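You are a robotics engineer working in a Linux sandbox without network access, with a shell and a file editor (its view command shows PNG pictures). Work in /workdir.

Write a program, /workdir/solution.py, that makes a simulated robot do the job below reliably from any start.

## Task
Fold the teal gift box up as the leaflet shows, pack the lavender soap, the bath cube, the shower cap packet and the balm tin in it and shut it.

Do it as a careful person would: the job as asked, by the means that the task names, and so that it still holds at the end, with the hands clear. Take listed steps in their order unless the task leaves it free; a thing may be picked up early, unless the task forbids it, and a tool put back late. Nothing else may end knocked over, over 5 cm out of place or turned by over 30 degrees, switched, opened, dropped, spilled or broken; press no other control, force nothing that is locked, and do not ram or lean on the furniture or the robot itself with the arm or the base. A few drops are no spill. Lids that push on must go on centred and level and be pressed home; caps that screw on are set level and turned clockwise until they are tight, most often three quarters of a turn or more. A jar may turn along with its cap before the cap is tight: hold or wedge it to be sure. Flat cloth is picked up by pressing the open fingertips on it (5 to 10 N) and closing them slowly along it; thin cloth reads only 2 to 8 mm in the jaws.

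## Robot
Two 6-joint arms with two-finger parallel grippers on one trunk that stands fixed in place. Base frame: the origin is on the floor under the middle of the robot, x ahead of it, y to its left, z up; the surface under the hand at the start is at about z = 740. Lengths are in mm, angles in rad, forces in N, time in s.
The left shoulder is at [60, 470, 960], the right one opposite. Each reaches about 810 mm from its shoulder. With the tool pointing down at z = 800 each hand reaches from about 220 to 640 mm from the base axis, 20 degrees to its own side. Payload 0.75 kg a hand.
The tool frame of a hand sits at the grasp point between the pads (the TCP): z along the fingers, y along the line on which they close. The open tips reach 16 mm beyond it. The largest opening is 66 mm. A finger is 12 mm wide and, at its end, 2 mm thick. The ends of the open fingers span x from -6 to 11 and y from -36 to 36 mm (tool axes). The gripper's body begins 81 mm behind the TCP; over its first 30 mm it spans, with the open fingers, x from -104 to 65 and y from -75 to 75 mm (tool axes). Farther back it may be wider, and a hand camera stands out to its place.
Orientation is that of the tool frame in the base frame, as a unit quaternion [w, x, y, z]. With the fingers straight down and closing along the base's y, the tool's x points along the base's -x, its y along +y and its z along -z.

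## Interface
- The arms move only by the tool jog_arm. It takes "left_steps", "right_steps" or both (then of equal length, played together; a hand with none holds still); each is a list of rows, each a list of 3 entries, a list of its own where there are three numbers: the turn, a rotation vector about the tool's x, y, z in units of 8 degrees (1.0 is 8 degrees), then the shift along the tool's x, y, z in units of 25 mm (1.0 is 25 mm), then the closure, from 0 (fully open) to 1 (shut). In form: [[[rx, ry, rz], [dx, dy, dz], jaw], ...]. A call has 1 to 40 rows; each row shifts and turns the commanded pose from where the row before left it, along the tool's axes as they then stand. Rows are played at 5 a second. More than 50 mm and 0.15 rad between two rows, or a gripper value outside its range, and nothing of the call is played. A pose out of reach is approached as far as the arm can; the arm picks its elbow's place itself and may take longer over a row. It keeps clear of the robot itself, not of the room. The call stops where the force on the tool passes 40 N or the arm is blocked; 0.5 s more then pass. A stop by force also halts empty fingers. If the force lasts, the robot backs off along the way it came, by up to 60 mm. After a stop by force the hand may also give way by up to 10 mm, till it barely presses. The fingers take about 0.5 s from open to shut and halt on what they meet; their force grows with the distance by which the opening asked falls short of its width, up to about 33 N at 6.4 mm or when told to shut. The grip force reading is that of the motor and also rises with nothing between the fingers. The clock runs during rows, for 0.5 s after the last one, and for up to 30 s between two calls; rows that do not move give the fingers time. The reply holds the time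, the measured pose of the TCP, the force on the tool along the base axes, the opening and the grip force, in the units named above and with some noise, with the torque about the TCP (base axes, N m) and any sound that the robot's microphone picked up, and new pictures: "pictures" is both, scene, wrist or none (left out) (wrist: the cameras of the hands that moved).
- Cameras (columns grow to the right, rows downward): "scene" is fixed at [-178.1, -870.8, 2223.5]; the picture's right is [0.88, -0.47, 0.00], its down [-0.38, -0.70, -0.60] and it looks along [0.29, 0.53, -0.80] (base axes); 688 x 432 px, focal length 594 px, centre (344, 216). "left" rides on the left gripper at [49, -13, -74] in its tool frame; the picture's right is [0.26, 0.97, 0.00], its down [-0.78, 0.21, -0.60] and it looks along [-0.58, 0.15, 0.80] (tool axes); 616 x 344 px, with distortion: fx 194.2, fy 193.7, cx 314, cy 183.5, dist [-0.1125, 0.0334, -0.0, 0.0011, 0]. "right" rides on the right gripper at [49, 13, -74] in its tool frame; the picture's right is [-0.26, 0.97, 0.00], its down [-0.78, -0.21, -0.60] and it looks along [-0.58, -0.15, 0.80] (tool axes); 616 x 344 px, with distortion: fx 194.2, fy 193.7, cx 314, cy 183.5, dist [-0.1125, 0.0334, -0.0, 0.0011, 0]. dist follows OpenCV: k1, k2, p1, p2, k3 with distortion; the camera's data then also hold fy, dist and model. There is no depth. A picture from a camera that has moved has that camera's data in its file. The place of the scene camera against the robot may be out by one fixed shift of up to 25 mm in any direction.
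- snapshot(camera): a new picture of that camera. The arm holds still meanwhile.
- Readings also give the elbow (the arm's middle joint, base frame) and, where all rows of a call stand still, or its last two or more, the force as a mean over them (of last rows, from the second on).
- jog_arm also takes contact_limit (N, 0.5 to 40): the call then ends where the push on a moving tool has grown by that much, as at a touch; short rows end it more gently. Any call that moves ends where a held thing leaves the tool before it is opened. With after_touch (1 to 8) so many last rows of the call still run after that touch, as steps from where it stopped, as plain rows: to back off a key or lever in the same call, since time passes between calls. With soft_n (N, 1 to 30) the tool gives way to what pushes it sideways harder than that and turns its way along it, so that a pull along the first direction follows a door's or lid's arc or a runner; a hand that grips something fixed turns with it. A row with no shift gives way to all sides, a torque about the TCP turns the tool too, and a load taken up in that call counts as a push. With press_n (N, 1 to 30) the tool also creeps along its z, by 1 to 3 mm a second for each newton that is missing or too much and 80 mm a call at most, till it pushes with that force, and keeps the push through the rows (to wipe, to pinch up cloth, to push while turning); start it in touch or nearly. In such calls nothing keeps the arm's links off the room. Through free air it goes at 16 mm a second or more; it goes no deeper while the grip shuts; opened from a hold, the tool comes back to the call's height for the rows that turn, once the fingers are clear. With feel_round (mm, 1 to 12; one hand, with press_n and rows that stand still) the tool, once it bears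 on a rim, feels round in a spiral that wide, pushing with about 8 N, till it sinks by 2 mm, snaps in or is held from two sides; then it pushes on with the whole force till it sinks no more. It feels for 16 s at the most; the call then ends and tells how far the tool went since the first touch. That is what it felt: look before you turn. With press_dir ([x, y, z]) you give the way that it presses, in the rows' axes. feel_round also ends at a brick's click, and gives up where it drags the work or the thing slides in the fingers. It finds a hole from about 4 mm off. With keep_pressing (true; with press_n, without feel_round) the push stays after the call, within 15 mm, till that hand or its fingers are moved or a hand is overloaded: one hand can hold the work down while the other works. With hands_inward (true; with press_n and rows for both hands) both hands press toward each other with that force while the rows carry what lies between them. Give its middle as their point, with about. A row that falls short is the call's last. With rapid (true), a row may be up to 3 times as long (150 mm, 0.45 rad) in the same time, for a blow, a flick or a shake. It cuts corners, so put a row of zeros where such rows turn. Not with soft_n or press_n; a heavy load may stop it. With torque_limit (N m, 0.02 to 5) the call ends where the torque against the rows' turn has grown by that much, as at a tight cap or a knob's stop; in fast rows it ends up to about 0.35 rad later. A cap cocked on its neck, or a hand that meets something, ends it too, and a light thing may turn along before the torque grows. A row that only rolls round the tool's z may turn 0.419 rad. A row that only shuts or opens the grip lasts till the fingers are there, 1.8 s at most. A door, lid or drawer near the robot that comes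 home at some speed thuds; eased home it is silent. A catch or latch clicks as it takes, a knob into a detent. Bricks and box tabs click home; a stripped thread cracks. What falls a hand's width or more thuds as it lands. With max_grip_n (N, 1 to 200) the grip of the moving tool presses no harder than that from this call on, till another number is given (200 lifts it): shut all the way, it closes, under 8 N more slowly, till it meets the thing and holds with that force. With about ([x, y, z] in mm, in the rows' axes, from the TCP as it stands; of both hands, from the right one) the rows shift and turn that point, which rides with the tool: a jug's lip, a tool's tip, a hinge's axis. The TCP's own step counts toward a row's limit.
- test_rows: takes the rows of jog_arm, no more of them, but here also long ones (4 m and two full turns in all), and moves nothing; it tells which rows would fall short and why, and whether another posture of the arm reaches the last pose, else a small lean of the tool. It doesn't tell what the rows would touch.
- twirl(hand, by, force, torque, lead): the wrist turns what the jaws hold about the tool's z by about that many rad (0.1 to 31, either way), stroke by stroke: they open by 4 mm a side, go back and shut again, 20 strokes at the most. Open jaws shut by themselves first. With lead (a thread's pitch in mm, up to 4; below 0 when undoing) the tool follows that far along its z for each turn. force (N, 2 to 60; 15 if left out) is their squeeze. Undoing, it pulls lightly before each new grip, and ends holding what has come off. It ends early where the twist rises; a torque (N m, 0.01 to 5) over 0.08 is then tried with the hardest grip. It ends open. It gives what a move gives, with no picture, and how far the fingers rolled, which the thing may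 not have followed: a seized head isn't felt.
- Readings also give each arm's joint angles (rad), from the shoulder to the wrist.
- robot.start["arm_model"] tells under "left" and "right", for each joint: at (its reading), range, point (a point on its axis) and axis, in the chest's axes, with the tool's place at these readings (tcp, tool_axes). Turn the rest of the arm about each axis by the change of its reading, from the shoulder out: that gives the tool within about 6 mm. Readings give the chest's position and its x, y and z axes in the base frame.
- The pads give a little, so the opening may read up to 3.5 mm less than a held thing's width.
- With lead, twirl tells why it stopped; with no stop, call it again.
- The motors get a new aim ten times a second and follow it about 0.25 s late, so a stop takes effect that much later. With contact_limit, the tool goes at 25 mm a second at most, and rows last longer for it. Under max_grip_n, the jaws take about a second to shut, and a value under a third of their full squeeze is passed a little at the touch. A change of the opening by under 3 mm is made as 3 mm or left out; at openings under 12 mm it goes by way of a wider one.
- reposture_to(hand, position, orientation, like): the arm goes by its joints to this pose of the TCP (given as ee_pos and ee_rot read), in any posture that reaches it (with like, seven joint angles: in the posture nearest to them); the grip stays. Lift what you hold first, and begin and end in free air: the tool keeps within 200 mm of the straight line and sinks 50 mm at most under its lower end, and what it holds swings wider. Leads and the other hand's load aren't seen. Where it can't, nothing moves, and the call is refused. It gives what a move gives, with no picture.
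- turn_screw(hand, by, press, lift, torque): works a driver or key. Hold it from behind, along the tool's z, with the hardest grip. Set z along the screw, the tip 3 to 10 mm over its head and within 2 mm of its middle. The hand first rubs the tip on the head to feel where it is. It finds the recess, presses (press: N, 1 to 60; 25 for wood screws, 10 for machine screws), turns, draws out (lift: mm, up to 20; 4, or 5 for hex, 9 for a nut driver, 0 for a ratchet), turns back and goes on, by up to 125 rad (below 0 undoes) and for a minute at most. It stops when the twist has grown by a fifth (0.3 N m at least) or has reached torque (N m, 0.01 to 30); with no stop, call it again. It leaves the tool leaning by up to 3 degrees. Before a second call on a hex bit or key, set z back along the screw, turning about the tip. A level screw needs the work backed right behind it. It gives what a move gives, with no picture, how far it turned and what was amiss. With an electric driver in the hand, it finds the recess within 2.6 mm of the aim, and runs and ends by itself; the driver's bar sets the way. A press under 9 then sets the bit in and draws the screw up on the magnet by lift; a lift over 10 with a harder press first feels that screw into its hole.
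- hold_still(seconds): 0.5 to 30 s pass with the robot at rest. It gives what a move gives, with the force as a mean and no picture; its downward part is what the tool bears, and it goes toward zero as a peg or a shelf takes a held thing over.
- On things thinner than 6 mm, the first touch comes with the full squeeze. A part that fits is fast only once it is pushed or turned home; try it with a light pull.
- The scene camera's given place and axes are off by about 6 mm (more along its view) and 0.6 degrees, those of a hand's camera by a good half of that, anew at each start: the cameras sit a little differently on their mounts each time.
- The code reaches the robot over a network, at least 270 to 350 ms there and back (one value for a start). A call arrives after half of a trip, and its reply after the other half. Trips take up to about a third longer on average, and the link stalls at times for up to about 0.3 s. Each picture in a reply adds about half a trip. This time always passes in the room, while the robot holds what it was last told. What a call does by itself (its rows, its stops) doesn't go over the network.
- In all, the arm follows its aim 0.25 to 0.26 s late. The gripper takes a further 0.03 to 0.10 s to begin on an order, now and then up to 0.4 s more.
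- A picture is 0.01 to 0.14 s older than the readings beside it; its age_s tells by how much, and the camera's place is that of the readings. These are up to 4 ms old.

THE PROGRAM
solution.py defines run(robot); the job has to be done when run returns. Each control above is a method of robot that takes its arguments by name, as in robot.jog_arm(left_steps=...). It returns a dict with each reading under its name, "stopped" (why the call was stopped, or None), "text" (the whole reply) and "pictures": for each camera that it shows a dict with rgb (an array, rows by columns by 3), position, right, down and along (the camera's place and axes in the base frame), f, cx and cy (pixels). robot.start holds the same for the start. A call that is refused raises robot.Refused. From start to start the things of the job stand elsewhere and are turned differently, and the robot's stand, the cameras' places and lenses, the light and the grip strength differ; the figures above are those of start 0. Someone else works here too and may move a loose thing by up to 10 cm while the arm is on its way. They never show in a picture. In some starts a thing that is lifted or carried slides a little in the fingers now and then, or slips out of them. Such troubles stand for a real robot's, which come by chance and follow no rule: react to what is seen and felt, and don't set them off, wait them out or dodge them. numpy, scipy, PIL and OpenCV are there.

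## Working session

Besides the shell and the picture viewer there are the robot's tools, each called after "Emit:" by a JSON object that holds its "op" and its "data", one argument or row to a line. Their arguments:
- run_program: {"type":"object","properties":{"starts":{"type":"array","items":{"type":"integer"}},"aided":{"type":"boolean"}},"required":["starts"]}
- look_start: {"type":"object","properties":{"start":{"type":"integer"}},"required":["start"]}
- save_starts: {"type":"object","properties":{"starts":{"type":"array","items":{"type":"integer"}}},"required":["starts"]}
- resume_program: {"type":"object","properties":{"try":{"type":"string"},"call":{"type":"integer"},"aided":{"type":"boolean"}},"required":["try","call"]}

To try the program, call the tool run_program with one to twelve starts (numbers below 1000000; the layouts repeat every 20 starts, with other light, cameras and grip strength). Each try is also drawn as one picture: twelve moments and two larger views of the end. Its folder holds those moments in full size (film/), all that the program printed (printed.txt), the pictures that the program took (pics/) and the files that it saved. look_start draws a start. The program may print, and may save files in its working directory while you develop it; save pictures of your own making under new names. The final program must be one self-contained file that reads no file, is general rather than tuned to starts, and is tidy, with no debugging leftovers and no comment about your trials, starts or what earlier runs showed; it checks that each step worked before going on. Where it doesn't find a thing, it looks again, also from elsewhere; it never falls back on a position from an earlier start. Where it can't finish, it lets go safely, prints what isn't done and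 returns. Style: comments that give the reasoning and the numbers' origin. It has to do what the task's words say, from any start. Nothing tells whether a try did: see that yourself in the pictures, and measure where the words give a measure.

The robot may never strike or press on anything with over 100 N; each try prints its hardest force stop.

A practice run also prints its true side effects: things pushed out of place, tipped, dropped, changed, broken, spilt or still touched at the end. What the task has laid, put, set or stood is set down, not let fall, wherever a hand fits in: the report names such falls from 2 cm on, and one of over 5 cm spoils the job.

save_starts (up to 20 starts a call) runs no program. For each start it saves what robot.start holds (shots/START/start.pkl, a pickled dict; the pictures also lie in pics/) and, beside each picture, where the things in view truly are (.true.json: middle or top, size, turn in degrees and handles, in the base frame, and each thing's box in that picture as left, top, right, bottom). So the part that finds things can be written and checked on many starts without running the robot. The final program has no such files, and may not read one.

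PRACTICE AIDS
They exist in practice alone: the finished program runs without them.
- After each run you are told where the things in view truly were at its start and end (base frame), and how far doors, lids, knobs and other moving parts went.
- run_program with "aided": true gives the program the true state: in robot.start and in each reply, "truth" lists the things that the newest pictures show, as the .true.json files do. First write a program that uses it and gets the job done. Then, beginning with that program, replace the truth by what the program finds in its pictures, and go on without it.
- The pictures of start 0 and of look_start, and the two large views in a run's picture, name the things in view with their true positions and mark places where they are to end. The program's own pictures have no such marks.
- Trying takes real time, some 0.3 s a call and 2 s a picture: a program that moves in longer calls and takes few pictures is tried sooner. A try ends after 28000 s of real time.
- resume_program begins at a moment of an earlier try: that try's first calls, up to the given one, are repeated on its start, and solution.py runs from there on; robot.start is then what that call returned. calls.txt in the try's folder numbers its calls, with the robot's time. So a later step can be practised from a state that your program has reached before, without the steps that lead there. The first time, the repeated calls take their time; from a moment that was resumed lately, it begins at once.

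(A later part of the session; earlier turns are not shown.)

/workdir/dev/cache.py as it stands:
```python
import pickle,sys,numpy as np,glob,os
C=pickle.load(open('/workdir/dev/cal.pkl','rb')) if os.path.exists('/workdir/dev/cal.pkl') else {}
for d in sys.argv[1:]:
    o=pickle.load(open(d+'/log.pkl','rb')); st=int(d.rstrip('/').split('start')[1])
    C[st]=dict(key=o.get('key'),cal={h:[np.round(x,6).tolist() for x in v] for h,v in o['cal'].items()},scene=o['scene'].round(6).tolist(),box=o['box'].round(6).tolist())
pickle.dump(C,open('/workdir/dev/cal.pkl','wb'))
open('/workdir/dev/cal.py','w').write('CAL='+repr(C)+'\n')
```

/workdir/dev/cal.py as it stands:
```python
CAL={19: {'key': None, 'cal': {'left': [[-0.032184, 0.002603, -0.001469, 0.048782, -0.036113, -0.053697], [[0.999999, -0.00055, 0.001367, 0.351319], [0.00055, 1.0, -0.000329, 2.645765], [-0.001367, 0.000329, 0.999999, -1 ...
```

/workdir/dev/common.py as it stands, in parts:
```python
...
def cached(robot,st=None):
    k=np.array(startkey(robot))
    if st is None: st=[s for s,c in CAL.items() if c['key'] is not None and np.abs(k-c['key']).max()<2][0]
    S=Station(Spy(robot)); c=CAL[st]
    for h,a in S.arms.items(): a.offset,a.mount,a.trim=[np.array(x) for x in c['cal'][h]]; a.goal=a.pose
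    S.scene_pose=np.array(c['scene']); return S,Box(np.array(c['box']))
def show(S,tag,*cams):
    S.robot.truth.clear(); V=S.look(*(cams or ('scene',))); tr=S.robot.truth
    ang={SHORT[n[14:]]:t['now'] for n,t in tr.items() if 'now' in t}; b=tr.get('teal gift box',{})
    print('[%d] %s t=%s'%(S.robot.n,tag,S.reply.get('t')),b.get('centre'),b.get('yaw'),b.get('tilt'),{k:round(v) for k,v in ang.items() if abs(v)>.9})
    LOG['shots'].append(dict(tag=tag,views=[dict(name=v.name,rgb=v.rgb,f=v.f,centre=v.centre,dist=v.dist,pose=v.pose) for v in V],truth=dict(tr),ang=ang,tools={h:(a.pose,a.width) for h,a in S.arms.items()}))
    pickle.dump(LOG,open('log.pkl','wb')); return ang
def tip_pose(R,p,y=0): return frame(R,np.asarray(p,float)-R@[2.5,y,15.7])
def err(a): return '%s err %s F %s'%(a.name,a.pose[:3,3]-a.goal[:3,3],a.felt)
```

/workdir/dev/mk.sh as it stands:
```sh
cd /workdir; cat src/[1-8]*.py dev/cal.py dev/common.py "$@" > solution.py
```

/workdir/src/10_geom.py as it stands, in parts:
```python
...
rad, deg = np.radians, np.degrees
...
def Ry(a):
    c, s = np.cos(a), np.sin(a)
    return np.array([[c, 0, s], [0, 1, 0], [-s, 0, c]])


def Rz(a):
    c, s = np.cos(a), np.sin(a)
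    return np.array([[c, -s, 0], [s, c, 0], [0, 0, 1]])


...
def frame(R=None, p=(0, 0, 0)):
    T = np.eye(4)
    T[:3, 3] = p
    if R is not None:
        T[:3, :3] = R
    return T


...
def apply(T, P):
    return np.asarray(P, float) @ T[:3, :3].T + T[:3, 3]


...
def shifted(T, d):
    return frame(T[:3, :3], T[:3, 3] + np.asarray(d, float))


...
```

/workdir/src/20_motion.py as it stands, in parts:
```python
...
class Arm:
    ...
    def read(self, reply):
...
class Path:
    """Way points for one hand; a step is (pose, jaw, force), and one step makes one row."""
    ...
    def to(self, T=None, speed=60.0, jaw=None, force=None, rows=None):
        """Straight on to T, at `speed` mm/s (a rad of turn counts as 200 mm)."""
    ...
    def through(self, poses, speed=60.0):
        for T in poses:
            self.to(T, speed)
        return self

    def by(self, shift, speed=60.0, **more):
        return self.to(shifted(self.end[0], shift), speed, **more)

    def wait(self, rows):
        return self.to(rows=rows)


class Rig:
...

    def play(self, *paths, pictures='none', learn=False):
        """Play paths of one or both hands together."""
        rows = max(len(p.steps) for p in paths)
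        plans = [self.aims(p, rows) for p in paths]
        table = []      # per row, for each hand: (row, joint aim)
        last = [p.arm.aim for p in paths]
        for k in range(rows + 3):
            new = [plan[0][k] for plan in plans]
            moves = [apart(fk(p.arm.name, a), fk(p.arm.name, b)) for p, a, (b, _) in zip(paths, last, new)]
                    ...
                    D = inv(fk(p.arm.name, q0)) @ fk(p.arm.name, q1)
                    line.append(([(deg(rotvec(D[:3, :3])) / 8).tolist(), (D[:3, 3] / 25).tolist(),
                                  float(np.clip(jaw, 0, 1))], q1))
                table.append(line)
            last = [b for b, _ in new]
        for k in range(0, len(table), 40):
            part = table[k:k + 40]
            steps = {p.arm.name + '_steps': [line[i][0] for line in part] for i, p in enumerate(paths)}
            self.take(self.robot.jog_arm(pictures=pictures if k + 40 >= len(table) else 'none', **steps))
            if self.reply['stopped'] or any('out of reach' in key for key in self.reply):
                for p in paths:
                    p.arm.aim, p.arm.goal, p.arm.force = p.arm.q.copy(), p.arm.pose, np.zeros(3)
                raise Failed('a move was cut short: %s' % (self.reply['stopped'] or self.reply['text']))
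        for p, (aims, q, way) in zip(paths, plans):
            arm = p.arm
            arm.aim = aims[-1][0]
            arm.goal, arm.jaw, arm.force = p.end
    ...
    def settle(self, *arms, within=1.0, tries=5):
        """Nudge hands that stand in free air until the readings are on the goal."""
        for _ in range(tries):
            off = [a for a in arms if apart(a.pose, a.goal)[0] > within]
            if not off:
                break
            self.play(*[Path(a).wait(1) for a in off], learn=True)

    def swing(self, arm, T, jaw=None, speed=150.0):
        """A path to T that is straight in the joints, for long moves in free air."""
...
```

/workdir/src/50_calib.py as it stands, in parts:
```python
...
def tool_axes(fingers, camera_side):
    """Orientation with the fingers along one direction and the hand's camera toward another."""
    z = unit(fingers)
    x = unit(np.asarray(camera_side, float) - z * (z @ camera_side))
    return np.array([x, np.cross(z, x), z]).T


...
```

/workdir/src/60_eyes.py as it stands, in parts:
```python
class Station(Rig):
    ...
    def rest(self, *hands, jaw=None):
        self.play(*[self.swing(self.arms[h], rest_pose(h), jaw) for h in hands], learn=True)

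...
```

Emit:
{"op": "run_program", "data": {
  "starts": [13,0,7,19],
  "aided": true
}}

```text
start 13: the program ran to its end; ended at 116 s after 34 calls; force stops 0; side effects: none; picture: runs/009_start13/film.png
truly, at the start (base frame, mm): teal gift box middle [472.0, 1.0, 741.0], turned 175.0 degrees; lavender soap middle [483.0, 269.0, 751.0], turned -26.0 degrees; teal gift box inside top [472.0, 0.0, 742.0], turned 175.0 degrees; bath cube middle [317.0, -373.0, 752.0], turned 131.0 degrees; shower cap packet middle [415.0, -399.0, 749.0], turned -119.0 degrees; balm tin middle [401.0, 378.0, 750.0], turned 128.0 degrees; teal gift box right front ear middle [361.0, 118.0, 741.0], turned to -0.0 degrees (shut 90.0, open 0.0); teal gift box right side middle [351.0, 12.0, 741.0], turned to 0.0 degrees (shut 90.0, open 0.0); teal gift box front wall middle [482.0, 106.0, 741.0], turned to -0.0 degrees (shut 90.0, open 0.0); teal gift box right lid wing middle [341.0, -199.0, 741.0], turned to 0.0 degrees (shut 90.0, open 0.0); teal gift box wall top middle [484.0, 135.0, 741.0], turned to -0.0 degrees (shut 90.0, open 0.0); teal gift box lid middle [453.0, -206.0, 741.0], turned to 0.0 degrees (shut 90.0, open 0.0); teal gift box inner wall middle [487.0, 162.0, 741.0], turned to -0.0 degrees (shut 90.0, open 0.0); teal gift box right back ear middle [342.0, -93.0, 741.0], turned to 0.0 degrees (shut 90.0, open 0.0); teal gift box back wall middle [463.0, -104.0, 741.0], turned to -0.0 degrees (shut 90.0, open 0.0); teal gift box lid flap middle [445.0, -303.0, 741.0], turned to 0.0 degrees (shut 90.0, open 0.0)
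truly, at the end (base frame, mm): teal gift box middle [472.0, 1.0, 741.0], turned 175.0 degrees; lavender soap middle [483.0, 269.0, 751.0], turned -26.0 degrees; teal gift box inside top [472.0, 0.0, 742.0], turned 175.0 degrees; bath cube middle [317.0, -373.0, 752.0], turned 131.0 degrees; shower cap packet middle [415.0, -399.0, 749.0], turned -119.0 degrees; balm tin middle [401.0, 378.0, 750.0], turned 128.0 degrees; teal gift box right lid wing middle [341.0, -199.0, 741.0], turned to 0.0 degrees (shut 90.0, open 0.0); teal gift box lid flap middle [445.0, -303.0, 741.0], turned to 0.0 degrees (shut 90.0, open 0.0); teal gift box lid middle [453.0, -206.0, 741.0], turned to 0.0 degrees (shut 90.0, open 0.0); teal gift box right front ear middle [361.0, 118.0, 741.0], turned to -0.0 degrees (shut 90.0, open 0.0); teal gift box right back ear middle [342.0, -93.0, 741.0], turned to 0.0 degrees (shut 90.0, open 0.0); teal gift box inner wall middle [487.0, 162.0, 741.0], turned to -0.0 degrees (shut 90.0, open 0.0); teal gift box wall top middle [484.0, 135.0, 741.0], turned to -0.0 degrees (shut 90.0, open 0.0); teal gift box back wall middle [463.0, -104.0, 741.0], turned to -0.0 degrees (shut 90.0, open 0.0); teal gift box front wall middle [482.0, 106.0, 741.0], turned to -0.0 degrees (shut 90.0, open 0.0); teal gift box left lid wing middle [566.0, -220.0, 741.0], turned to 0.0 degrees (shut 90.0, open 0.0)
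truly, parts that move: teal gift box right front ear turns from 90 (shut) to 0 (open) degrees: -0 at the start, -0 to -0 on the way, -0 at the end; teal gift box right side turns from 90 (shut) to 0 (open) degrees: 0 at the start, 0 to 0 on the way, 0 at the end; teal gift box front wall turns from 90 (shut) to 0 (open) degrees: -0 at the start, -0 to -0 on the way, -0 at the end; teal gift box right lid wing turns from 90 (shut) to 0 (open) degrees: 0 at the start, 0 to 0 on the way, 0 at the end; teal gift box wall top turns from 90 (shut) to 0 (open) degrees: -0 at the start, -0 to -0 on the way, -0 at the end; teal gift box lid turns from 90 (shut) to 0 (open) degrees: 0 at the start, 0 to 0 on the way, 0 at the end; teal gift box inner wall turns from 90 (shut) to 0 (open) degrees: -0 at the start, -0 to -0 on the way, -0 at the end; teal gift box right back ear turns from 90 (shut) to 0 (open) degrees: 0 at the start, 0 to 0 on the way, 0 at the end
misfit 14 2.9749492553774584 blank [465.    1.2] 174.9072288146225

start 0: the program ran to its end; ended at 119 s after 35 calls; force stops 0; side effects: none; picture: runs/009_start0/film.png
truly, at the start (base frame, mm): teal gift box middle [371.0, 22.0, 741.0], turned -149.0 degrees; lavender soap middle [511.0, 389.0, 751.0], turned -59.0 degrees; teal gift box inside top [371.0, 21.0, 742.0], turned -149.0 degrees; bath cube middle [369.0, -318.0, 752.0], turned 39.0 degrees; shower cap packet middle [520.0, -380.0, 749.0], turned -158.0 degrees; balm tin middle [269.0, 344.0, 750.0], turned 25.0 degrees; teal gift box left front ear middle [421.0, 176.0, 741.0], turned to -0.0 degrees (shut 90.0, open 0.0); teal gift box wall top middle [302.0, 138.0, 741.0], turned to -0.0 degrees (shut 90.0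, open 0.0); teal gift box front wall middle [317.0, 113.0, 741.0], turned to -0.0 degrees (shut 90.0, open 0.0); teal gift box inner wall middle [288.0, 162.0, 741.0], turned to -0.0 degrees (shut 90.0, open 0.0); teal gift box right back ear middle [320.0, -130.0, 741.0], turned to 0.0 degrees (shut 90.0, open 0.0); teal gift box left side middle [476.0, 85.0, 741.0], turned to 0.0 degrees (shut 90.0, open 0.0); teal gift box back wall middle [425.0, -68.0, 741.0], turned to -0.0 degrees (shut 90.0, open 0.0); teal gift box right side middle [266.0, -40.0, 741.0], turned to 0.0 degrees (shut 90.0, open 0.0); teal gift box right lid wing middle [382.0, -217.0, 741.0], turned to 0.0 degrees (shut 90.0, open 0.0); teal gift box lid middle [477.0, -156.0, 741.0], turned to 0.0 degrees (shut 90.0, open 0.0)
truly, at the end (base frame, mm): teal gift box middle [371.0, 22.0, 741.0], turned -149.0 degrees; lavender soap middle [511.0, 389.0, 751.0], turned -59.0 degrees; teal gift box inside top [371.0, 21.0, 742.0], turned -149.0 degrees; bath cube middle [369.0, -318.0, 752.0], turned 39.0 degrees; shower cap packet middle [520.0, -380.0, 749.0], turned -158.0 degrees; balm tin middle [269.0, 344.0, 750.0], turned 25.0 degrees; teal gift box right lid wing middle [382.0, -217.0, 741.0], turned to 0.0 degrees (shut 90.0, open 0.0); teal gift box inner wall middle [288.0, 162.0, 741.0], turned to -0.0 degrees (shut 90.0, open 0.0); teal gift box wall top middle [302.0, 138.0, 741.0], turned to -0.0 degrees (shut 90.0, open 0.0); teal gift box right back ear middle [320.0, -130.0, 741.0], turned to 0.0 degrees (shut 90.0, open 0.0); teal gift box left front ear middle [421.0, 176.0, 741.0], turned to -0.0 degrees (shut 90.0, open 0.0); teal gift box front wall middle [317.0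, 113.0, 741.0], turned to -0.0 degrees (shut 90.0, open 0.0); teal gift box lid flap middle [527.0, -240.0, 741.0], turned to 0.0 degrees (shut 90.0, open 0.0); teal gift box lid middle [477.0, -156.0, 741.0], turned to 0.0 degrees (shut 90.0, open 0.0); teal gift box right front ear middle [212.0, 52.0, 741.0], turned to -0.0 degrees (shut 90.0, open 0.0); teal gift box right side middle [266.0, -40.0, 741.0], turned to 0.0 degrees (shut 90.0, open 0.0)
truly, parts that move: teal gift box left front ear turns from 90 (shut) to 0 (open) degrees: -0 at the start, -0 to -0 on the way, -0 at the end; teal gift box wall top turns from 90 (shut) to 0 (open) degrees: -0 at the start, -0 to -0 on the way, -0 at the end; teal gift box front wall turns from 90 (shut) to 0 (open) degrees: -0 at the start, -0 to -0 on the way, -0 at the end; teal gift box inner wall turns from 90 (shut) to 0 (open) degrees: -0 at the start, -0 to -0 on the way, -0 at the end; teal gift box right back ear turns from 90 (shut) to 0 (open) degrees: 0 at the start, 0 to 0 on the way, 0 at the end; teal gift box left side turns from 90 (shut) to 0 (open) degrees: 0 at the start, 0 to 0 on the way, 0 at the end; teal gift box back wall turns from 90 (shut) to 0 (open) degrees: -0 at the start, -0 to -0 on the way, -0 at the end; teal gift box right side turns from 90 (shut) to 0 (open) degrees: 0 at the start, 0 to 0 on the way, 0 at the end
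misfit 14 2.418432329313336 blank [371.   19.8] -149.9226828284615

start 7: the program ran to its end; ended at 105 s after 34 calls; force stops 0; side effects: none; picture: runs/009_start7/film.png
truly, at the start (base frame, mm): teal gift box middle [369.0, -27.0, 741.0], turned -26.0 degrees; lavender soap middle [599.0, 450.0, 751.0], turned -21.0 degrees; teal gift box inside top [369.0, -26.0, 742.0], turned -26.0 degrees; bath cube middle [643.0, -429.0, 752.0], turned 26.0 degrees; shower cap packet middle [400.0, -311.0, 749.0], turned 67.0 degrees; balm tin middle [314.0, 382.0, 750.0], turned -141.0 degrees; teal gift box left lid wing middle [360.0, 212.0, 741.0], turned to 0.0 degrees (shut 90.0, open 0.0); teal gift box lid middle [460.0, 160.0, 741.0], turned to 0.0 degrees (shut 90.0, open 0.0); teal gift box lid flap middle [503.0, 248.0, 741.0], turned to 0.0 degrees (shut 90.0, open 0.0); teal gift box left back ear middle [305.0, 121.0, 741.0], turned to 0.0 degrees (shut 90.0, open 0.0); teal gift box back wall middle [415.0, 68.0, 741.0], turned to -0.0 degrees (shut 90.0, open 0.0); teal gift box right lid wing middle [563.0, 113.0, 741.0], turned to 0.0 degrees (shut 90.0, open 0.0); teal gift box inner wall middle [298.0, -173.0, 741.0], turned to -0.0 degrees (shut 90.0, open 0.0); teal gift box wall top middle [310.0, -148.0, 741.0], turned to -0.0 degrees (shut 90.0, open 0.0); teal gift box front wall middle [322.0, -122.0, 741.0], turned to -0.0 degrees (shut 90.0, open 0.0); teal gift box left side middle [259.0, 26.0, 741.0], turned to 0.0 degrees (shut 90.0, open 0.0)
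truly, at the end (base frame, mm): teal gift box middle [369.0, -27.0, 741.0], turned -26.0 degrees; teal gift box inside top [369.0, -26.0, 742.0], turned -26.0 degrees; bath cube middle [643.0, -429.0, 752.0], turned 26.0 degrees; shower cap packet middle [400.0, -311.0, 749.0], turned 67.0 degrees; balm tin middle [314.0, 382.0, 750.0], turned -141.0 degrees; teal gift box left lid wing middle [360.0, 212.0, 741.0], turned to 0.0 degrees (shut 90.0, open 0.0); teal gift box inner wall middle [298.0, -173.0, 741.0], turned to -0.0 degrees (shut 90.0, open 0.0); teal gift box wall top middle [310.0, -148.0, 741.0], turned to -0.0 degrees (shut 90.0, open 0.0); teal gift box right front ear middle [431.0, -176.0, 741.0], turned to -0.0 degrees (shut 90.0, open 0.0); teal gift box front wall middle [322.0, -122.0, 741.0], turned to -0.0 degrees (shut 90.0, open 0.0); teal gift box left back ear middle [305.0, 121.0, 741.0], turned to 0.0 degrees (shut 90.0, open 0.0); teal gift box lid flap middle [503.0, 248.0, 741.0], turned to 0.0 degrees (shut 90.0, open 0.0); teal gift box lid middle [460.0, 160.0, 741.0], turned to 0.0 degrees (shut 90.0, open 0.0); teal gift box left front ear middle [213.0, -69.0, 741.0], turned to -0.0 degrees (shut 90.0, open 0.0); teal gift box back wall middle [415.0, 68.0, 741.0], turned to -0.0 degrees (shut 90.0, open 0.0); teal gift box right side middle [478.0, -81.0, 741.0], turned to 0.0 degrees (shut 90.0, open 0.0)
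truly, parts that move: teal gift box left lid wing turns from 90 (shut) to 0 (open) degrees: 0 at the start, 0 to 0 on the way, 0 at the end; teal gift box lid turns from 90 (shut) to 0 (open) degrees: 0 at the start, 0 to 0 on the way, 0 at the end; teal gift box lid flap turns from 90 (shut) to 0 (open) degrees: 0 at the start, 0 to 0 on the way, 0 at the end; teal gift box left back ear turns from 90 (shut) to 0 (open) degrees: 0 at the start, 0 to 0 on the way, 0 at the end; teal gift box back wall turns from 90 (shut) to 0 (open) degrees: -0 at the start, -0 to -0 on the way, -0 at the end; teal gift box right lid wing turns from 90 (shut) to 0 (open) degrees: 0 at the start, 0 to 0 on the way, 0 at the end; teal gift box inner wall turns from 90 (shut) to 0 (open) degrees: -0 at the start, -0 to -0 on the way, -0 at the end; teal gift box wall top turns from 90 (shut) to 0 (open) degrees: -0 at the start, -0 to -0 on the way, -0 at the end
misfit 14 1.790347184706998 blank [363.7 -23.9] -25.14836312004101

start 19: the program ran to its end; ended at 105 s after 35 calls; force stops 0; side effects: none; picture: runs/009_start19/film.png
truly, at the start (base frame, mm): teal gift box middle [440.0, 63.0, 741.0], turned -177.0 degrees; lavender soap middle [318.0, 325.0, 751.0], turned -116.0 degrees; teal gift box inside top [440.0, 62.0, 742.0], turned -177.0 degrees; bath cube middle [569.0, -326.0, 752.0], turned -103.0 degrees; shower cap packet middle [528.0, -432.0, 749.0], turned -101.0 degrees; balm tin middle [582.0, 297.0, 750.0], turned -24.0 degrees; teal gift box right lid wing middle [340.0, -155.0, 741.0], turned to 0.0 degrees (shut 90.0, open 0.0); teal gift box wall top middle [432.0, 197.0, 741.0], turned to -0.0 degrees (shut 90.0, open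 0.0); teal gift box right front ear middle [312.0, 162.0, 741.0], turned to -0.0 degrees (shut 90.0, open 0.0); teal gift box front wall middle [434.0, 168.0, 741.0], turned to -0.0 degrees (shut 90.0, open 0.0); teal gift box inner wall middle [430.0, 224.0, 741.0], turned to -0.0 degrees (shut 90.0, open 0.0); teal gift box lid middle [452.0, -145.0, 741.0], turned to 0.0 degrees (shut 90.0, open 0.0); teal gift box lid flap middle [458.0, -242.0, 741.0], turned to 0.0 degrees (shut 90.0, open 0.0); teal gift box right back ear middle [325.0, -49.0, 741.0], turned to 0.0 degrees (shut 90.0, open 0.0); teal gift box right side middle [318.0, 56.0, 741.0], turned to 0.0 degrees (shut 90.0, open 0.0); teal gift box back wall middle [446.0, -43.0, 741.0], turned to -0.0 degrees (shut 90.0, open 0.0)
truly, at the end (base frame, mm): teal gift box middle [440.0, 63.0, 741.0], turned -177.0 degrees; lavender soap middle [318.0, 325.0, 751.0], turned -116.0 degrees; teal gift box inside top [440.0, 62.0, 742.0], turned -177.0 degrees; bath cube middle [569.0, -326.0, 752.0], turned -103.0 degrees; shower cap packet middle [528.0, -432.0, 749.0], turned -101.0 degrees; balm tin middle [582.0, 297.0, 750.0], turned -24.0 degrees; teal gift box right front ear middle [312.0, 162.0, 741.0], turned to -0.0 degrees (shut 90.0, open 0.0); teal gift box right lid wing middle [340.0, -155.0, 741.0], turned to 0.0 degrees (shut 90.0, open 0.0); teal gift box inner wall middle [430.0, 224.0, 741.0], turned to -0.0 degrees (shut 90.0, open 0.0); teal gift box lid flap middle [458.0, -242.0, 741.0], turned to 0.0 degrees (shut 90.0, open 0.0); teal gift box wall top middle [432.0, 197.0, 741.0], turned to -0.0 degrees (shut 90.0, open 0.0); teal gift box front wall middle [434.0, 168.0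, 741.0], turned to -0.0 degrees (shut 90.0, open 0.0); teal gift box lid middle [452.0, -145.0, 741.0], turned to 0.0 degrees (shut 90.0, open 0.0); teal gift box right side middle [318.0, 56.0, 741.0], turned to 0.0 degrees (shut 90.0, open 0.0); teal gift box right back ear middle [325.0, -49.0, 741.0], turned to 0.0 degrees (shut 90.0, open 0.0); teal gift box left front ear middle [555.0, 176.0, 741.0], turned to -0.0 degrees (shut 90.0, open 0.0)
truly, parts that move: teal gift box right lid wing turns from 90 (shut) to 0 (open) degrees: 0 at the start, 0 to 0 on the way, 0 at the end; teal gift box wall top turns from 90 (shut) to 0 (open) degrees: -0 at the start, -0 to -0 on the way, -0 at the end; teal gift box right front ear turns from 90 (shut) to 0 (open) degrees: -0 at the start, -0 to -0 on the way, -0 at the end; teal gift box front wall turns from 90 (shut) to 0 (open) degrees: -0 at the start, -0 to -0 on the way, -0 at the end; teal gift box inner wall turns from 90 (shut) to 0 (open) degrees: -0 at the start, -0 to -0 on the way, -0 at the end; teal gift box lid turns from 90 (shut) to 0 (open) degrees: 0 at the start, 0 to 0 on the way, 0 at the end; teal gift box lid flap turns from 90 (shut) to 0 (open) degrees: 0 at the start, 0 to 0 on the way, 0 at the end; teal gift box right back ear turns from 90 (shut) to 0 (open) degrees: 0 at the start, 0 to 0 on the way, 0 at the end
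misfit 14 1.0712768992298543 blank [441.7  58.1] -177.53088651958404
```

```bash
cd /workdir && python3 dev/cache.py runs/009_start* && cat > dev/exp6.py <<'E'
def run(robot):
    S,box=cached(robot); L,R=S.arms['left'],S.arms['right']; B=box.pose; Rb=B[:3,:3]
    S.rest('left','right')
    Rh=Rb@tool_axes((0,-.8,-1),(0,1,0))
    S.play(S.swing(R,tip_pose(Rh,apply(B,(10,40,40))),jaw=0))
    S.play(Path(R).to(tip_pose(Rh,apply(B,(10,40,8)))),learn=True)
    S.play(Path(R).to(tip_pose(Rh,apply(B,(10,40,2))),force=(0,0,-12),rows=4)); print(err(R))
    Y=-20
    for tilt in (45,25):
      t=rad(tilt)
      Rt=Rb@tool_axes((-np.sin(t),0,-np.cos(t)),(0,-1,0)); yf=33*(1 if Rt[2,1]<0 else -1)
      P=lambda x,z:tip_pose(Rt,apply(B,(x,Y,z)),yf)
      A=lambda a,r:P(96+r*np.cos(rad(a)),1.5+r*np.sin(rad(a)))
      S.play(S.swing(L,P(160,40),jaw=0)); S.play(Path(L).to(P(156,5)),learn=True); S.settle(L)
      S.play(Path(L).to(P(153,1),force=(0,0,-1),rows=3)); print(err(L))
      S.play(Path(L).to(P(142,1),speed=20)); print(err(L)); show(S,'push','left')
      for a in (3,6,10,20,30,45):
        S.play(Path(L).to(A(a,45),force=(0,0,0),speed=20)); print(err(L)); show(S,'a%d'%a,'left')
      S.play(Path(L).to(A(45,65)).to(P(170,40))); show(S,'rel','left','scene')
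E
sh dev/mk.sh dev/exp6.py
```

```text
(no output)
```

Emit:
{"op": "run_program", "data": {
  "starts": [13],
  "aided": true
}}

```text
start 13: the program ran to its end; ended at 80 s after 52 calls; force stops 0; side effects: guest box is still touched; picture: runs/010_start13/film.png
truly, at the start (base frame, mm): teal gift box middle [472.0, 1.0, 741.0], turned 175.0 degrees; lavender soap middle [483.0, 269.0, 751.0], turned -26.0 degrees; teal gift box inside top [472.0, 0.0, 742.0], turned 175.0 degrees; bath cube middle [317.0, -373.0, 752.0], turned 131.0 degrees; shower cap packet middle [415.0, -399.0, 749.0], turned -119.0 degrees; balm tin middle [401.0, 378.0, 750.0], turned 128.0 degrees; teal gift box right front ear middle [361.0, 118.0, 741.0], turned to -0.0 degrees (shut 90.0, open 0.0); teal gift box right side middle [351.0, 12.0, 741.0], turned to 0.0 degrees (shut 90.0, open 0.0); teal gift box front wall middle [482.0, 106.0, 741.0], turned to -0.0 degrees (shut 90.0, open 0.0); teal gift box right lid wing middle [341.0, -199.0, 741.0], turned to 0.0 degrees (shut 90.0, open 0.0); teal gift box wall top middle [484.0, 135.0, 741.0], turned to -0.0 degrees (shut 90.0, open 0.0); teal gift box lid middle [453.0, -206.0, 741.0], turned to 0.0 degrees (shut 90.0, open 0.0); teal gift box inner wall middle [487.0, 162.0, 741.0], turned to -0.0 degrees (shut 90.0, open 0.0); teal gift box right back ear middle [342.0, -93.0, 741.0], turned to 0.0 degrees (shut 90.0, open 0.0); teal gift box back wall middle [463.0, -104.0, 741.0], turned to -0.0 degrees (shut 90.0, open 0.0); teal gift box lid flap middle [445.0, -303.0, 741.0], turned to 0.0 degrees (shut 90.0, open 0.0)
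truly, at the end (base frame, mm): teal gift box middle [474.0, -2.0, 741.0], turned 174.0 degrees; lavender soap middle [483.0, 269.0, 751.0], turned -26.0 degrees; teal gift box inside top [474.0, -4.0, 742.0], turned 174.0 degrees; bath cube middle [317.0, -373.0, 752.0], turned 131.0 degrees; shower cap packet middle [415.0, -399.0, 749.0], turned -119.0 degrees; balm tin middle [401.0, 378.0, 750.0], turned 128.0 degrees; teal gift box back wall middle [463.0, -108.0, 741.0], turned to 0.1 degrees (shut 90.0, open 0.0); teal gift box right side middle [353.0, 11.0, 741.0], turned to 0.1 degrees (shut 90.0, open 0.0); teal gift box right front ear middle [365.0, 116.0, 741.0], turned to -0.0 degrees (shut 90.0, open 0.0); teal gift box right back ear middle [342.0, -94.0, 741.0], turned to 0.1 degrees (shut 90.0, open 0.0); teal gift box left side middle [596.0, -16.0, 741.0], turned to 0.0 degrees (shut 90.0, open 0.0); teal gift box left back ear middle [584.0, -120.0, 741.0], turned to 0.1 degrees (shut 90.0, open 0.0); teal gift box front wall middle [486.0, 103.0, 741.0], turned to 0.1 degrees (shut 90.0, open 0.0); teal gift box lid middle [452.0, -209.0, 741.0], turned to -0.1 degrees (shut 90.0, open 0.0); teal gift box wall top middle [489.0, 131.0, 741.0], turned to -0.0 degrees (shut 90.0, open 0.0); teal gift box right lid wing middle [339.0, -200.0, 741.0], turned to 0.0 degrees (shut 90.0, open 0.0)
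truly, parts that move: teal gift box right front ear turns from 90 (shut) to 0 (open) degrees: -0 at the start, -0 to -0 on the way, -0 at the end; teal gift box right side turns from 90 (shut) to 0 (open) degrees: 0 at the start, 0 to 1.3 on the way, 0.1 at the end; teal gift box front wall turns from 90 (shut) to 0 (open) degrees: -0 at the start, -0 to 0.1 on the way, 0.1 at the end; teal gift box right lid wing turns from 90 (shut) to 0 (open) degrees: 0 at the start, 0 to 0 on the way, 0 at the end; teal gift box wall top turns from 90 (shut) to 0 (open) degrees: -0 at the start, -0 to -0 on the way, -0 at the end; teal gift box lid turns from 90 (shut) to 0 (open) degrees: 0 at the start, -0.1 to 0 on the way, -0.1 at the end; teal gift box inner wall turns from 90 (shut) to 0 (open) degrees: -0 at the start, -0 to -0 on the way, -0 at the end; teal gift box right back ear turns from 90 (shut) to 0 (open) degrees: 0 at the start, 0 to 0.1 on the way, 0.1 at the end
right err [-0.8 -1.3  2.9] F [ 1.4  3.6 12.1]
left err [-0.9 -0.8  0.6] F [-1.2  2.8 -1.1]
left err [-5.7 -2.4  0.5] F [-5.8  5.7  2.6]
[16] push t=33.9 [472.0, 0.0, 741.0] 175.0 0 {}
left err [-4.6 -2.8 -0.6] F [-3.5  1.2 -0.6]
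[18] a3 t=36.2 [474.0, -2.0, 741.0] 174.0 0 {'side+': 1}
left err [ 0.2  0.  -1.4] F [ 2.  -4.2 -2.6]
[20] a6 t=38.4 [474.0, -2.0, 741.0] 174.0 0 {}
left err [ 0.5  0.3 -0.5] F [ 0.6 -4.  -3. ]
[22] a10 t=40.6 [474.0, -2.0, 741.0] 174.0 0 {}
left err [ 0.3  0.8 -2.5] F [ 0.6  0.3 -1.6]
[24] a20 t=43.1 [474.0, -2.0, 741.0] 174.0 0 {}
left err [-0.  -0.4 -0. ] F [ 1.3 -4.3 -1.9]
[26] a30 t=45.4 [474.0, -2.0, 741.0] 174.0 0 {}
left err [ 0.8  0.7 -0.4] F [-0.5 -0.6 -2.1]
[28] a45 t=48.0 [474.0, -2.0, 741.0] 174.0 0 {}
[31] rel t=51.0 [474.0, -2.0, 741.0] 174.0 0 {}
left err [-0.5 -2.1  0.1] F [ 1.4 -0.7 -0.5]
left err [-3.5 -2.1 -0.1] F [-0.3 -2.3  1.8]
[37] push t=62.0 [474.0, -2.0, 741.0] 174.0 0 {}
left err [-3.9 -2.5 -1.7] F [-3.6 -0.7 -0.5]
[39] a3 t=64.2 [474.0, -2.0, 741.0] 174.0 0 {}
left err [ 0.8 -0.4 -1.7] F [ 2.5 -4.2 -2.5]
[41] a6 t=66.5 [474.0, -2.0, 741.0] 174.0 0 {}
left err [-0.6  0.4 -3.2] F [-1.1 -0.5 -2.3]
[43] a10 t=68.6 [474.0, -2.0, 741.0] 174.0 0 {}
left err [-0.6 -2.  -1.2] F [ 0.9 -3.6 -1.6]
[45] a20 t=71.0 [474.0, -2.0, 741.0] 174.0 0 {}
left err [-1.2 -0.5 -1.9] F [ 1.7 -4.9 -1.5]
[47] a30 t=73.4 [474.0, -2.0, 741.0] 174.0 0 {}
left err [-0.4 -1.  -1. ] F [ 1.  -1.  -0.5]
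[49] a45 t=76.0 [474.0, -2.0, 741.0] 174.0 0 {}
[52] rel t=79.0 [474.0, -2.0, 741.0] 174.0 0 {}
```

```bash
cd /workdir && cat > dev/exp7.py <<'E'
def run(robot):
    S,box=cached(robot); L,R=S.arms['left'],S.arms['right']; B=box.pose; Rb=B[:3,:3]
    S.rest('left','right')
    Y=0
    R0=tool_axes((0,.35,-1),(0,1,0)); sg=np.sign(R0[0,1])
    def P(a,w,xa=90,z=1.9):
        return B@tip_pose(Ry(-rad(a))@R0,(xa,Y,z),-sg*w/2)
    J=lambda w:1-w/66
    S.play(S.swing(L,P(0,66,87,40),jaw=0)); S.play(Path(L).to(P(-1.7,66,87,8)),learn=True); S.settle(L)
    S.play(Path(L).to(P(-1.7,66,87),force=(0,0,-12),rows=4)); print(err(L)); show(S,'down','left')
    S.play(Path(L).to(P(-1.7,56,90),jaw=J(55),rows=6)); print(err(L),L.width,S.reply['left_gripper_force']); show(S,'pinch','left')
    for a in (2,5,10,20,30,45):
        S.play(Path(L).to(P(a,56,90),jaw=J(55 if a<25 else 52),speed=30)); print(err(L),L.width,S.reply['left_gripper_force']); show(S,'a%d'%a,'left')
    show(S,'top','scene')
    S.play(Path(L).to(jaw=0,rows=3).to(shifted(P(45,66,87),(30,0,40)),force=(0,0,0))); show(S,'rel','left','scene')
    S.robot.hold_still(seconds=20); show(S,'wait','left')
E
sh dev/mk.sh dev/exp7.py
```

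```text
(no output)
```

Emit:
{"op": "run_program", "data": {
  "starts": [13],
  "aided": true
}}

```text
start 13: the program crashed; ended at 37 s after 22 calls; force stops 0; side effects: guest box is still touched; picture: runs/011_start13/film.png
truly, at the start (base frame, mm): teal gift box middle [472.0, 1.0, 741.0], turned 175.0 degrees; lavender soap middle [483.0, 269.0, 751.0], turned -26.0 degrees; teal gift box inside top [472.0, 0.0, 742.0], turned 175.0 degrees; bath cube middle [317.0, -373.0, 752.0], turned 131.0 degrees; shower cap packet middle [415.0, -399.0, 749.0], turned -119.0 degrees; balm tin middle [401.0, 378.0, 750.0], turned 128.0 degrees; teal gift box right front ear middle [361.0, 118.0, 741.0], turned to -0.0 degrees (shut 90.0, open 0.0); teal gift box right side middle [351.0, 12.0, 741.0], turned to 0.0 degrees (shut 90.0, open 0.0); teal gift box front wall middle [482.0, 106.0, 741.0], turned to -0.0 degrees (shut 90.0, open 0.0); teal gift box right lid wing middle [341.0, -199.0, 741.0], turned to 0.0 degrees (shut 90.0, open 0.0); teal gift box wall top middle [484.0, 135.0, 741.0], turned to -0.0 degrees (shut 90.0, open 0.0); teal gift box lid middle [453.0, -206.0, 741.0], turned to 0.0 degrees (shut 90.0, open 0.0); teal gift box inner wall middle [487.0, 162.0, 741.0], turned to -0.0 degrees (shut 90.0, open 0.0); teal gift box right back ear middle [342.0, -93.0, 741.0], turned to 0.0 degrees (shut 90.0, open 0.0); teal gift box back wall middle [463.0, -104.0, 741.0], turned to -0.0 degrees (shut 90.0, open 0.0); teal gift box lid flap middle [445.0, -303.0, 741.0], turned to 0.0 degrees (shut 90.0, open 0.0)
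truly, at the end (base frame, mm): teal gift box middle [472.0, 2.0, 741.0], turned 175.0 degrees; lavender soap middle [483.0, 269.0, 751.0], turned -26.0 degrees; teal gift box inside top [472.0, 1.0, 742.0], turned 175.0 degrees; bath cube middle [317.0, -373.0, 752.0], turned 131.0 degrees; shower cap packet middle [415.0, -399.0, 749.0], turned -119.0 degrees; balm tin middle [401.0, 378.0, 750.0], turned 128.0 degrees; teal gift box right side middle [350.0, 12.0, 741.0], turned to 0.4 degrees (shut 90.0, open 0.0); teal gift box right front ear middle [360.0, 118.0, 741.0], turned to 0.0 degrees (shut 90.0, open 0.0); teal gift box right back ear middle [342.0, -92.0, 741.0], turned to 0.1 degrees (shut 90.0, open 0.0); teal gift box front wall middle [481.0, 107.0, 741.0], turned to 0.0 degrees (shut 90.0, open 0.0); teal gift box back wall middle [463.0, -103.0, 741.0], turned to 0.1 degrees (shut 90.0, open 0.0); teal gift box wall top middle [484.0, 136.0, 741.0], turned to -0.0 degrees (shut 90.0, open 0.0); teal gift box inner wall middle [486.0, 163.0, 741.0], turned to -0.0 degrees (shut 90.0, open 0.0); teal gift box right lid wing middle [342.0, -199.0, 741.0], turned to 0.0 degrees (shut 90.0, open 0.0); teal gift box left side middle [594.0, -8.0, 741.0], turned to 0.0 degrees (shut 90.0, open 0.0); teal gift box lid middle [454.0, -205.0, 741.0], turned to -0.1 degrees (shut 90.0, open 0.0)
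truly, parts that move: teal gift box right front ear turns from 90 (shut) to 0 (open) degrees: -0 at the start, -0 to -0 on the way, 0 at the end; teal gift box right side turns from 90 (shut) to 0 (open) degrees: 0 at the start, 0 to 5.5 on the way, 0.4 at the end; teal gift box front wall turns from 90 (shut) to 0 (open) degrees: -0 at the start, -0 to -0 on the way, 0 at the end; teal gift box right lid wing turns from 90 (shut) to 0 (open) degrees: 0 at the start, 0 to 0 on the way, 0 at the end; teal gift box wall top turns from 90 (shut) to 0 (open) degrees: -0 at the start, -0 to -0 on the way, -0 at the end; teal gift box lid turns from 90 (shut) to 0 (open) degrees: 0 at the start, -0.1 to 0 on the way, -0.1 at the end; teal gift box inner wall turns from 90 (shut) to 0 (open) degrees: -0 at the start, -0 to -0 on the way, -0 at the end; teal gift box right back ear turns from 90 (shut) to 0 (open) degrees: 0 at the start, 0 to 0.1 on the way, 0.1 at the end
left err [-0.6  1.6  1.8] F [-3.6  1.   8.9]
[10] down t=19.1 [472.0, 1.0, 741.0] 175.0 0 {}
left err [-6.1  1.5  1.3] F [-3.3 -1.1 14.5] 56.2 4.2
[12] pinch t=22.4 [468.0, 1.0, 741.0] 175.0 0 {}
left err [-4.8  1.1  0.9] F [-1.1 -3.4 11.8] 55.5 1.1
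[14] a2 t=25.0 [469.0, 0.0, 741.0] 175.0 0 {'side+': 3}
left err [-4.3  1.1  0.6] F [-1.5 -4.8 14.8] 55.3 1.0
[16] a5 t=27.4 [470.0, 0.0, 741.0] 175.0 0 {'side+': 5}
left err [-3.4  1.5  0.4] F [ 0.3 -7.6 11. ] 54.1 0.1
[18] a10 t=29.9 [470.0, 0.0, 741.0] 175.0 0 {}
left err [-2.4  1.4  0. ] F [ 2.4 -9.3 14.4] 53.0 0.1
[20] a20 t=33.1 [471.0, 1.0, 741.0] 175.0 0 {}
left err [-1.6  1.7 -0.2] F [-8.5 -1.8 15.6] 53.2 0.1
[22] a30 t=36.3 [472.0, 2.0, 741.0] 175.0 0 {}
Traceback (most recent call last):
  File "solution.py", line 736, in run
    S.play(Path(L).to(P(a,56,90),jaw=J(55 if a<25 else 52),speed=30)); print(err(L),L.width,S.reply['left_gripper_force']); show(S,'a%d'%a,'left')
    ~~~~~~^^^^^^^^^^^^^^^^^^^^^^^^^^^^^^^^^^^^^^^^^^^^^^^^^^^^^^^^^^^
  File "solution.py", line 281, in play
    plans = [self.aims(p, rows) for p in paths]
             ~~~~~~~~~^^^^^^^^^
  File "solution.py", line 271, in aims
    raise Failed('the %s hand cannot reach %s' % (arm.name, T[:3, 3].round()))
<run_path>.Failed: the left hand cannot reach [364.  18. 771.]
```

```bash
cd /workdir && python3 - <<'E'
s=open('src/20_motion.py').read()
s=s.replace("def play(self, *paths, pictures='none', learn=False):","def play(self, *paths, pictures='none', learn=False, **options):")
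s=s.replace("else 'none', **steps))","else 'none', **steps, **options))")
open('src/20_motion.py','w').write(s)
E
cat > dev/exp7.py <<'E'
def run(robot):
    S,box=cached(robot); L,R=S.arms['left'],S.arms['right']; B=box.pose; Rb=B[:3,:3]
    S.rest('left','right')
    Y=-30
    R0=tool_axes((0,.6,-1),(0,1,0)); sg=np.sign(R0[0,1])
    def P(a,w,xa=90,z=1.9):
        return B@tip_pose(Ry(-rad(a))@R0,(xa,Y,z),-sg*w/2)
    J=lambda w:1-w/66
    S.play(S.swing(L,P(0,66,85,40),jaw=0)); S.play(Path(L).to(P(-1.7,66,85,8)),learn=True); S.settle(L)
    S.play(Path(L).to(P(-1,66,85),force=(0,0,-16),rows=4)); print(err(L)); show(S,'down','left')
    S.play(Path(L).to(P(-1,60,88),jaw=J(58),rows=3)); print(err(L),L.width,S.reply['left_gripper_force'])
    S.play(Path(L).to(jaw=1,rows=1).wait(5),max_grip_n=10); print(err(L),L.width,S.reply['left_gripper_force']); show(S,'pinch','left')
    for a in (2,5,10,20,30,45):
        S.play(Path(L).to(P(a,L.width,148-L.width),speed=30)); print(err(L),L.width,S.reply['left_gripper_force']); show(S,'a%d'%a,'left')
    show(S,'top','scene')
    S.play(Path(L).to(jaw=0,rows=3).to(shifted(P(45,66,87),(30,0,40)),force=(0,0,0))); show(S,'rel','left','scene')
    S.robot.hold_still(seconds=20); show(S,'wait','left')
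E
sh dev/mk.sh dev/exp7.py
```

```text
(no output)
```

Emit:
{"op": "run_program", "data": {
  "starts": [13],
  "aided": true
}}

```text
start 13: the program crashed; ended at 47 s after 26 calls; force stops 0; side effects: none; picture: runs/012_start13/film.png
truly, at the start (base frame, mm): teal gift box middle [472.0, 1.0, 741.0], turned 175.0 degrees; lavender soap middle [483.0, 269.0, 751.0], turned -26.0 degrees; teal gift box inside top [472.0, 0.0, 742.0], turned 175.0 degrees; bath cube middle [317.0, -373.0, 752.0], turned 131.0 degrees; shower cap packet middle [415.0, -399.0, 749.0], turned -119.0 degrees; balm tin middle [401.0, 378.0, 750.0], turned 128.0 degrees; teal gift box right front ear middle [361.0, 118.0, 741.0], turned to -0.0 degrees (shut 90.0, open 0.0); teal gift box right side middle [351.0, 12.0, 741.0], turned to 0.0 degrees (shut 90.0, open 0.0); teal gift box front wall middle [482.0, 106.0, 741.0], turned to -0.0 degrees (shut 90.0, open 0.0); teal gift box right lid wing middle [341.0, -199.0, 741.0], turned to 0.0 degrees (shut 90.0, open 0.0); teal gift box wall top middle [484.0, 135.0, 741.0], turned to -0.0 degrees (shut 90.0, open 0.0); teal gift box lid middle [453.0, -206.0, 741.0], turned to 0.0 degrees (shut 90.0, open 0.0); teal gift box inner wall middle [487.0, 162.0, 741.0], turned to -0.0 degrees (shut 90.0, open 0.0); teal gift box right back ear middle [342.0, -93.0, 741.0], turned to 0.0 degrees (shut 90.0, open 0.0); teal gift box back wall middle [463.0, -104.0, 741.0], turned to -0.0 degrees (shut 90.0, open 0.0); teal gift box lid flap middle [445.0, -303.0, 741.0], turned to 0.0 degrees (shut 90.0, open 0.0)
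truly, at the end (base frame, mm): teal gift box middle [466.0, 14.0, 741.0], turned 174.0 degrees; lavender soap middle [483.0, 269.0, 751.0], turned -26.0 degrees; teal gift box inside top [466.0, 13.0, 742.0], turned 174.0 degrees; bath cube middle [317.0, -373.0, 752.0], turned 131.0 degrees; shower cap packet middle [415.0, -399.0, 749.0], turned -119.0 degrees; balm tin middle [401.0, 378.0, 750.0], turned 128.0 degrees; teal gift box right side middle [345.0, 26.0, 744.0], turned to 6.7 degrees (shut 90.0, open 0.0); teal gift box right front ear middle [355.0, 132.0, 744.0], turned to -0.0 degrees (shut 90.0, open 0.0); teal gift box front wall middle [476.0, 119.0, 741.0], turned to 0.1 degrees (shut 90.0, open 0.0); teal gift box wall top middle [479.0, 148.0, 741.0], turned to -0.1 degrees (shut 90.0, open 0.0); teal gift box right back ear middle [335.0, -79.0, 744.0], turned to 0.5 degrees (shut 90.0, open 0.0); teal gift box inner wall middle [482.0, 175.0, 741.0], turned to -0.0 degrees (shut 90.0, open 0.0); teal gift box back wall middle [456.0, -91.0, 741.0], turned to 0.0 degrees (shut 90.0, open 0.0); teal gift box left side middle [588.0, 2.0, 741.0], turned to 0.0 degrees (shut 90.0, open 0.0); teal gift box left front ear middle [597.0, 108.0, 741.0], turned to 0.1 degrees (shut 90.0, open 0.0); teal gift box right lid wing middle [333.0, -185.0, 741.0], turned to 0.2 degrees (shut 90.0, open 0.0)
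truly, parts that move: teal gift box right front ear turns from 90 (shut) to 0 (open) degrees: -0 at the start, -0 to -0 on the way, -0 at the end; teal gift box right side turns from 90 (shut) to 0 (open) degrees: 0 at the start, 0 to 25.3 on the way, 6.7 at the end; teal gift box front wall turns from 90 (shut) to 0 (open) degrees: -0 at the start, -0 to 0.1 on the way, 0.1 at the end; teal gift box right lid wing turns from 90 (shut) to 0 (open) degrees: 0 at the start, 0 to 0.2 on the way, 0.2 at the end; teal gift box wall top turns from 90 (shut) to 0 (open) degrees: -0 at the start, -0.1 to -0 on the way, -0.1 at the end; teal gift box lid turns from 90 (shut) to 0 (open) degrees: 0 at the start, 0 to 0 on the way, 0 at the end; teal gift box inner wall turns from 90 (shut) to 0 (open) degrees: -0 at the start, -0 to -0 on the way, -0 at the end; teal gift box right back ear turns from 90 (shut) to 0 (open) degrees: 0 at the start, 0 to 0.5 on the way, 0.5 at the end
left err [-0.2  0.2  2.2] F [ 5.3 -7.7 13.5]
[12] down t=24.0 [472.0, 1.0, 741.0] 175.0 0 {}
left err [-3.7  0.3  2.1] F [-1.2 -4.5 14.4] 58.0 1.3
left err [-6.7 -0.   2.3] F [-4.5 -1.6 19.2] 50.9 7.8
[15] pinch t=29.4 [469.0, 1.0, 741.0] 175.0 0 {}
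left err [-2.7  1.   1.3] F [-4.1 -1.5 14. ] 50.4 7.5
[17] a2 t=31.7 [469.0, 2.0, 741.0] 175.0 0 {'side+': 1}
left err [-2.6  1.1  1.3] F [ 0.  -4.9 14.8] 49.0 9.8
[19] a5 t=34.2 [469.0, 2.0, 741.0] 175.0 0 {'side+': 4}
left err [-2.1  2.5  1. ] F [-4.1 -4.8 15.7] 48.5 9.9
[21] a10 t=37.0 [469.0, 2.0, 741.0] 174.0 0 {'side+': 8}
left err [-1.6  3.2  1.1] F [-3.1 -6.3 19.4] 48.1 7.8
[23] a20 t=40.3 [469.0, 3.0, 741.0] 174.0 0 {'side+': 17}
left err [-1.1  3.7  1.3] F [-6.9 -6.8 19.7] 48.1 8.7
[25] a30 t=43.5 [470.0, 3.0, 741.0] 174.0 0 {'side+': 25}
Traceback (most recent call last):
  File "solution.py", line 737, in run
    S.play(Path(L).to(P(a,L.width,148-L.width),speed=30)); print(err(L),L.width,S.reply['left_gripper_force']); show(S,'a%d'%a,'left')
    ~~~~~~^^^^^^^^^^^^^^^^^^^^^^^^^^^^^^^^^^^^^^^^^^^^^^^
  File "solution.py", line 304, in play
    raise Failed('a move was cut short: %s' % (self.reply['stopped'] or self.reply['text']))
<run_path>.Failed: a move was cut short: stopped in row 6 (left hand): the held thing left the tool; the commanded pose is now the measured one
```

```bash
cd /workdir && tail -3 runs/012_start13/calls.txt && cat > dev/exp8.py <<'E'
def run(robot):
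    S,box=cached(robot,13); L,R=S.arms['left'],S.arms['right']; B=shifted(box.pose,(-6,13,0))@frame(Rz(rad(-1))); Rb=B[:3,:3]
    S.play(Path(L).by((0,0,50),jaw=0),max_grip_n=200)
    Rh=Rb@tool_axes((0,-.8,-1),(0,1,0))
    S.play(S.swing(R,tip_pose(Rh,apply(B,(-20,50,40))),jaw=0))
    S.play(Path(R).to(tip_pose(Rh,apply(B,(-20,50,8)))),learn=True)
    S.play(Path(R).to(tip_pose(Rh,apply(B,(-20,50,2))),force=(0,0,-12),rows=4)); print(err(R))
    Y=-35; t=rad(45)
    Rt=Rb@tool_axes((-np.sin(t),0.1,-np.cos(t)),(0,-1,0)); yf=33*(1 if Rt[2,1]<0 else -1)
    P=lambda x,z:tip_pose(Rt,apply(B,(x,Y,z)),yf)
    A=lambda a,r:P(96+r*np.cos(rad(a))+2*np.sin(rad(a)),1+r*np.sin(rad(a))-2*np.cos(rad(a)))
    S.play(S.swing(L,P(160,40),jaw=0)); S.play(Path(L).to(P(156,5)),learn=True); S.settle(L)
    S.play(Path(L).to(P(153,1.5),rows=3)); print(err(L))
    S.play(Path(L).to(P(141,1.5),speed=20)); print(err(L)); show(S,'push','left')
    last=10
    for top in (45,70,90,120,150,170):
        S.play(Path(L).through([A(a,42) for a in np.arange(last,top+1,5)],30)); print(err(L)); a=show(S,'at%d'%top,'scene','left')
        S.play(Path(L).through([A(a,42) for a in np.arange(top,9,-10)],40)); show(S,'rel%d'%top,'scene','left')
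        if top in (90,170): S.robot.hold_still(seconds=30); show(S,'wait','scene','left')
E
sh dev/mk.sh dev/exp8.py
```

```text
24 43.5 s jog_arm
25 43.8 s snapshot
26 47.1 s jog_arm
```

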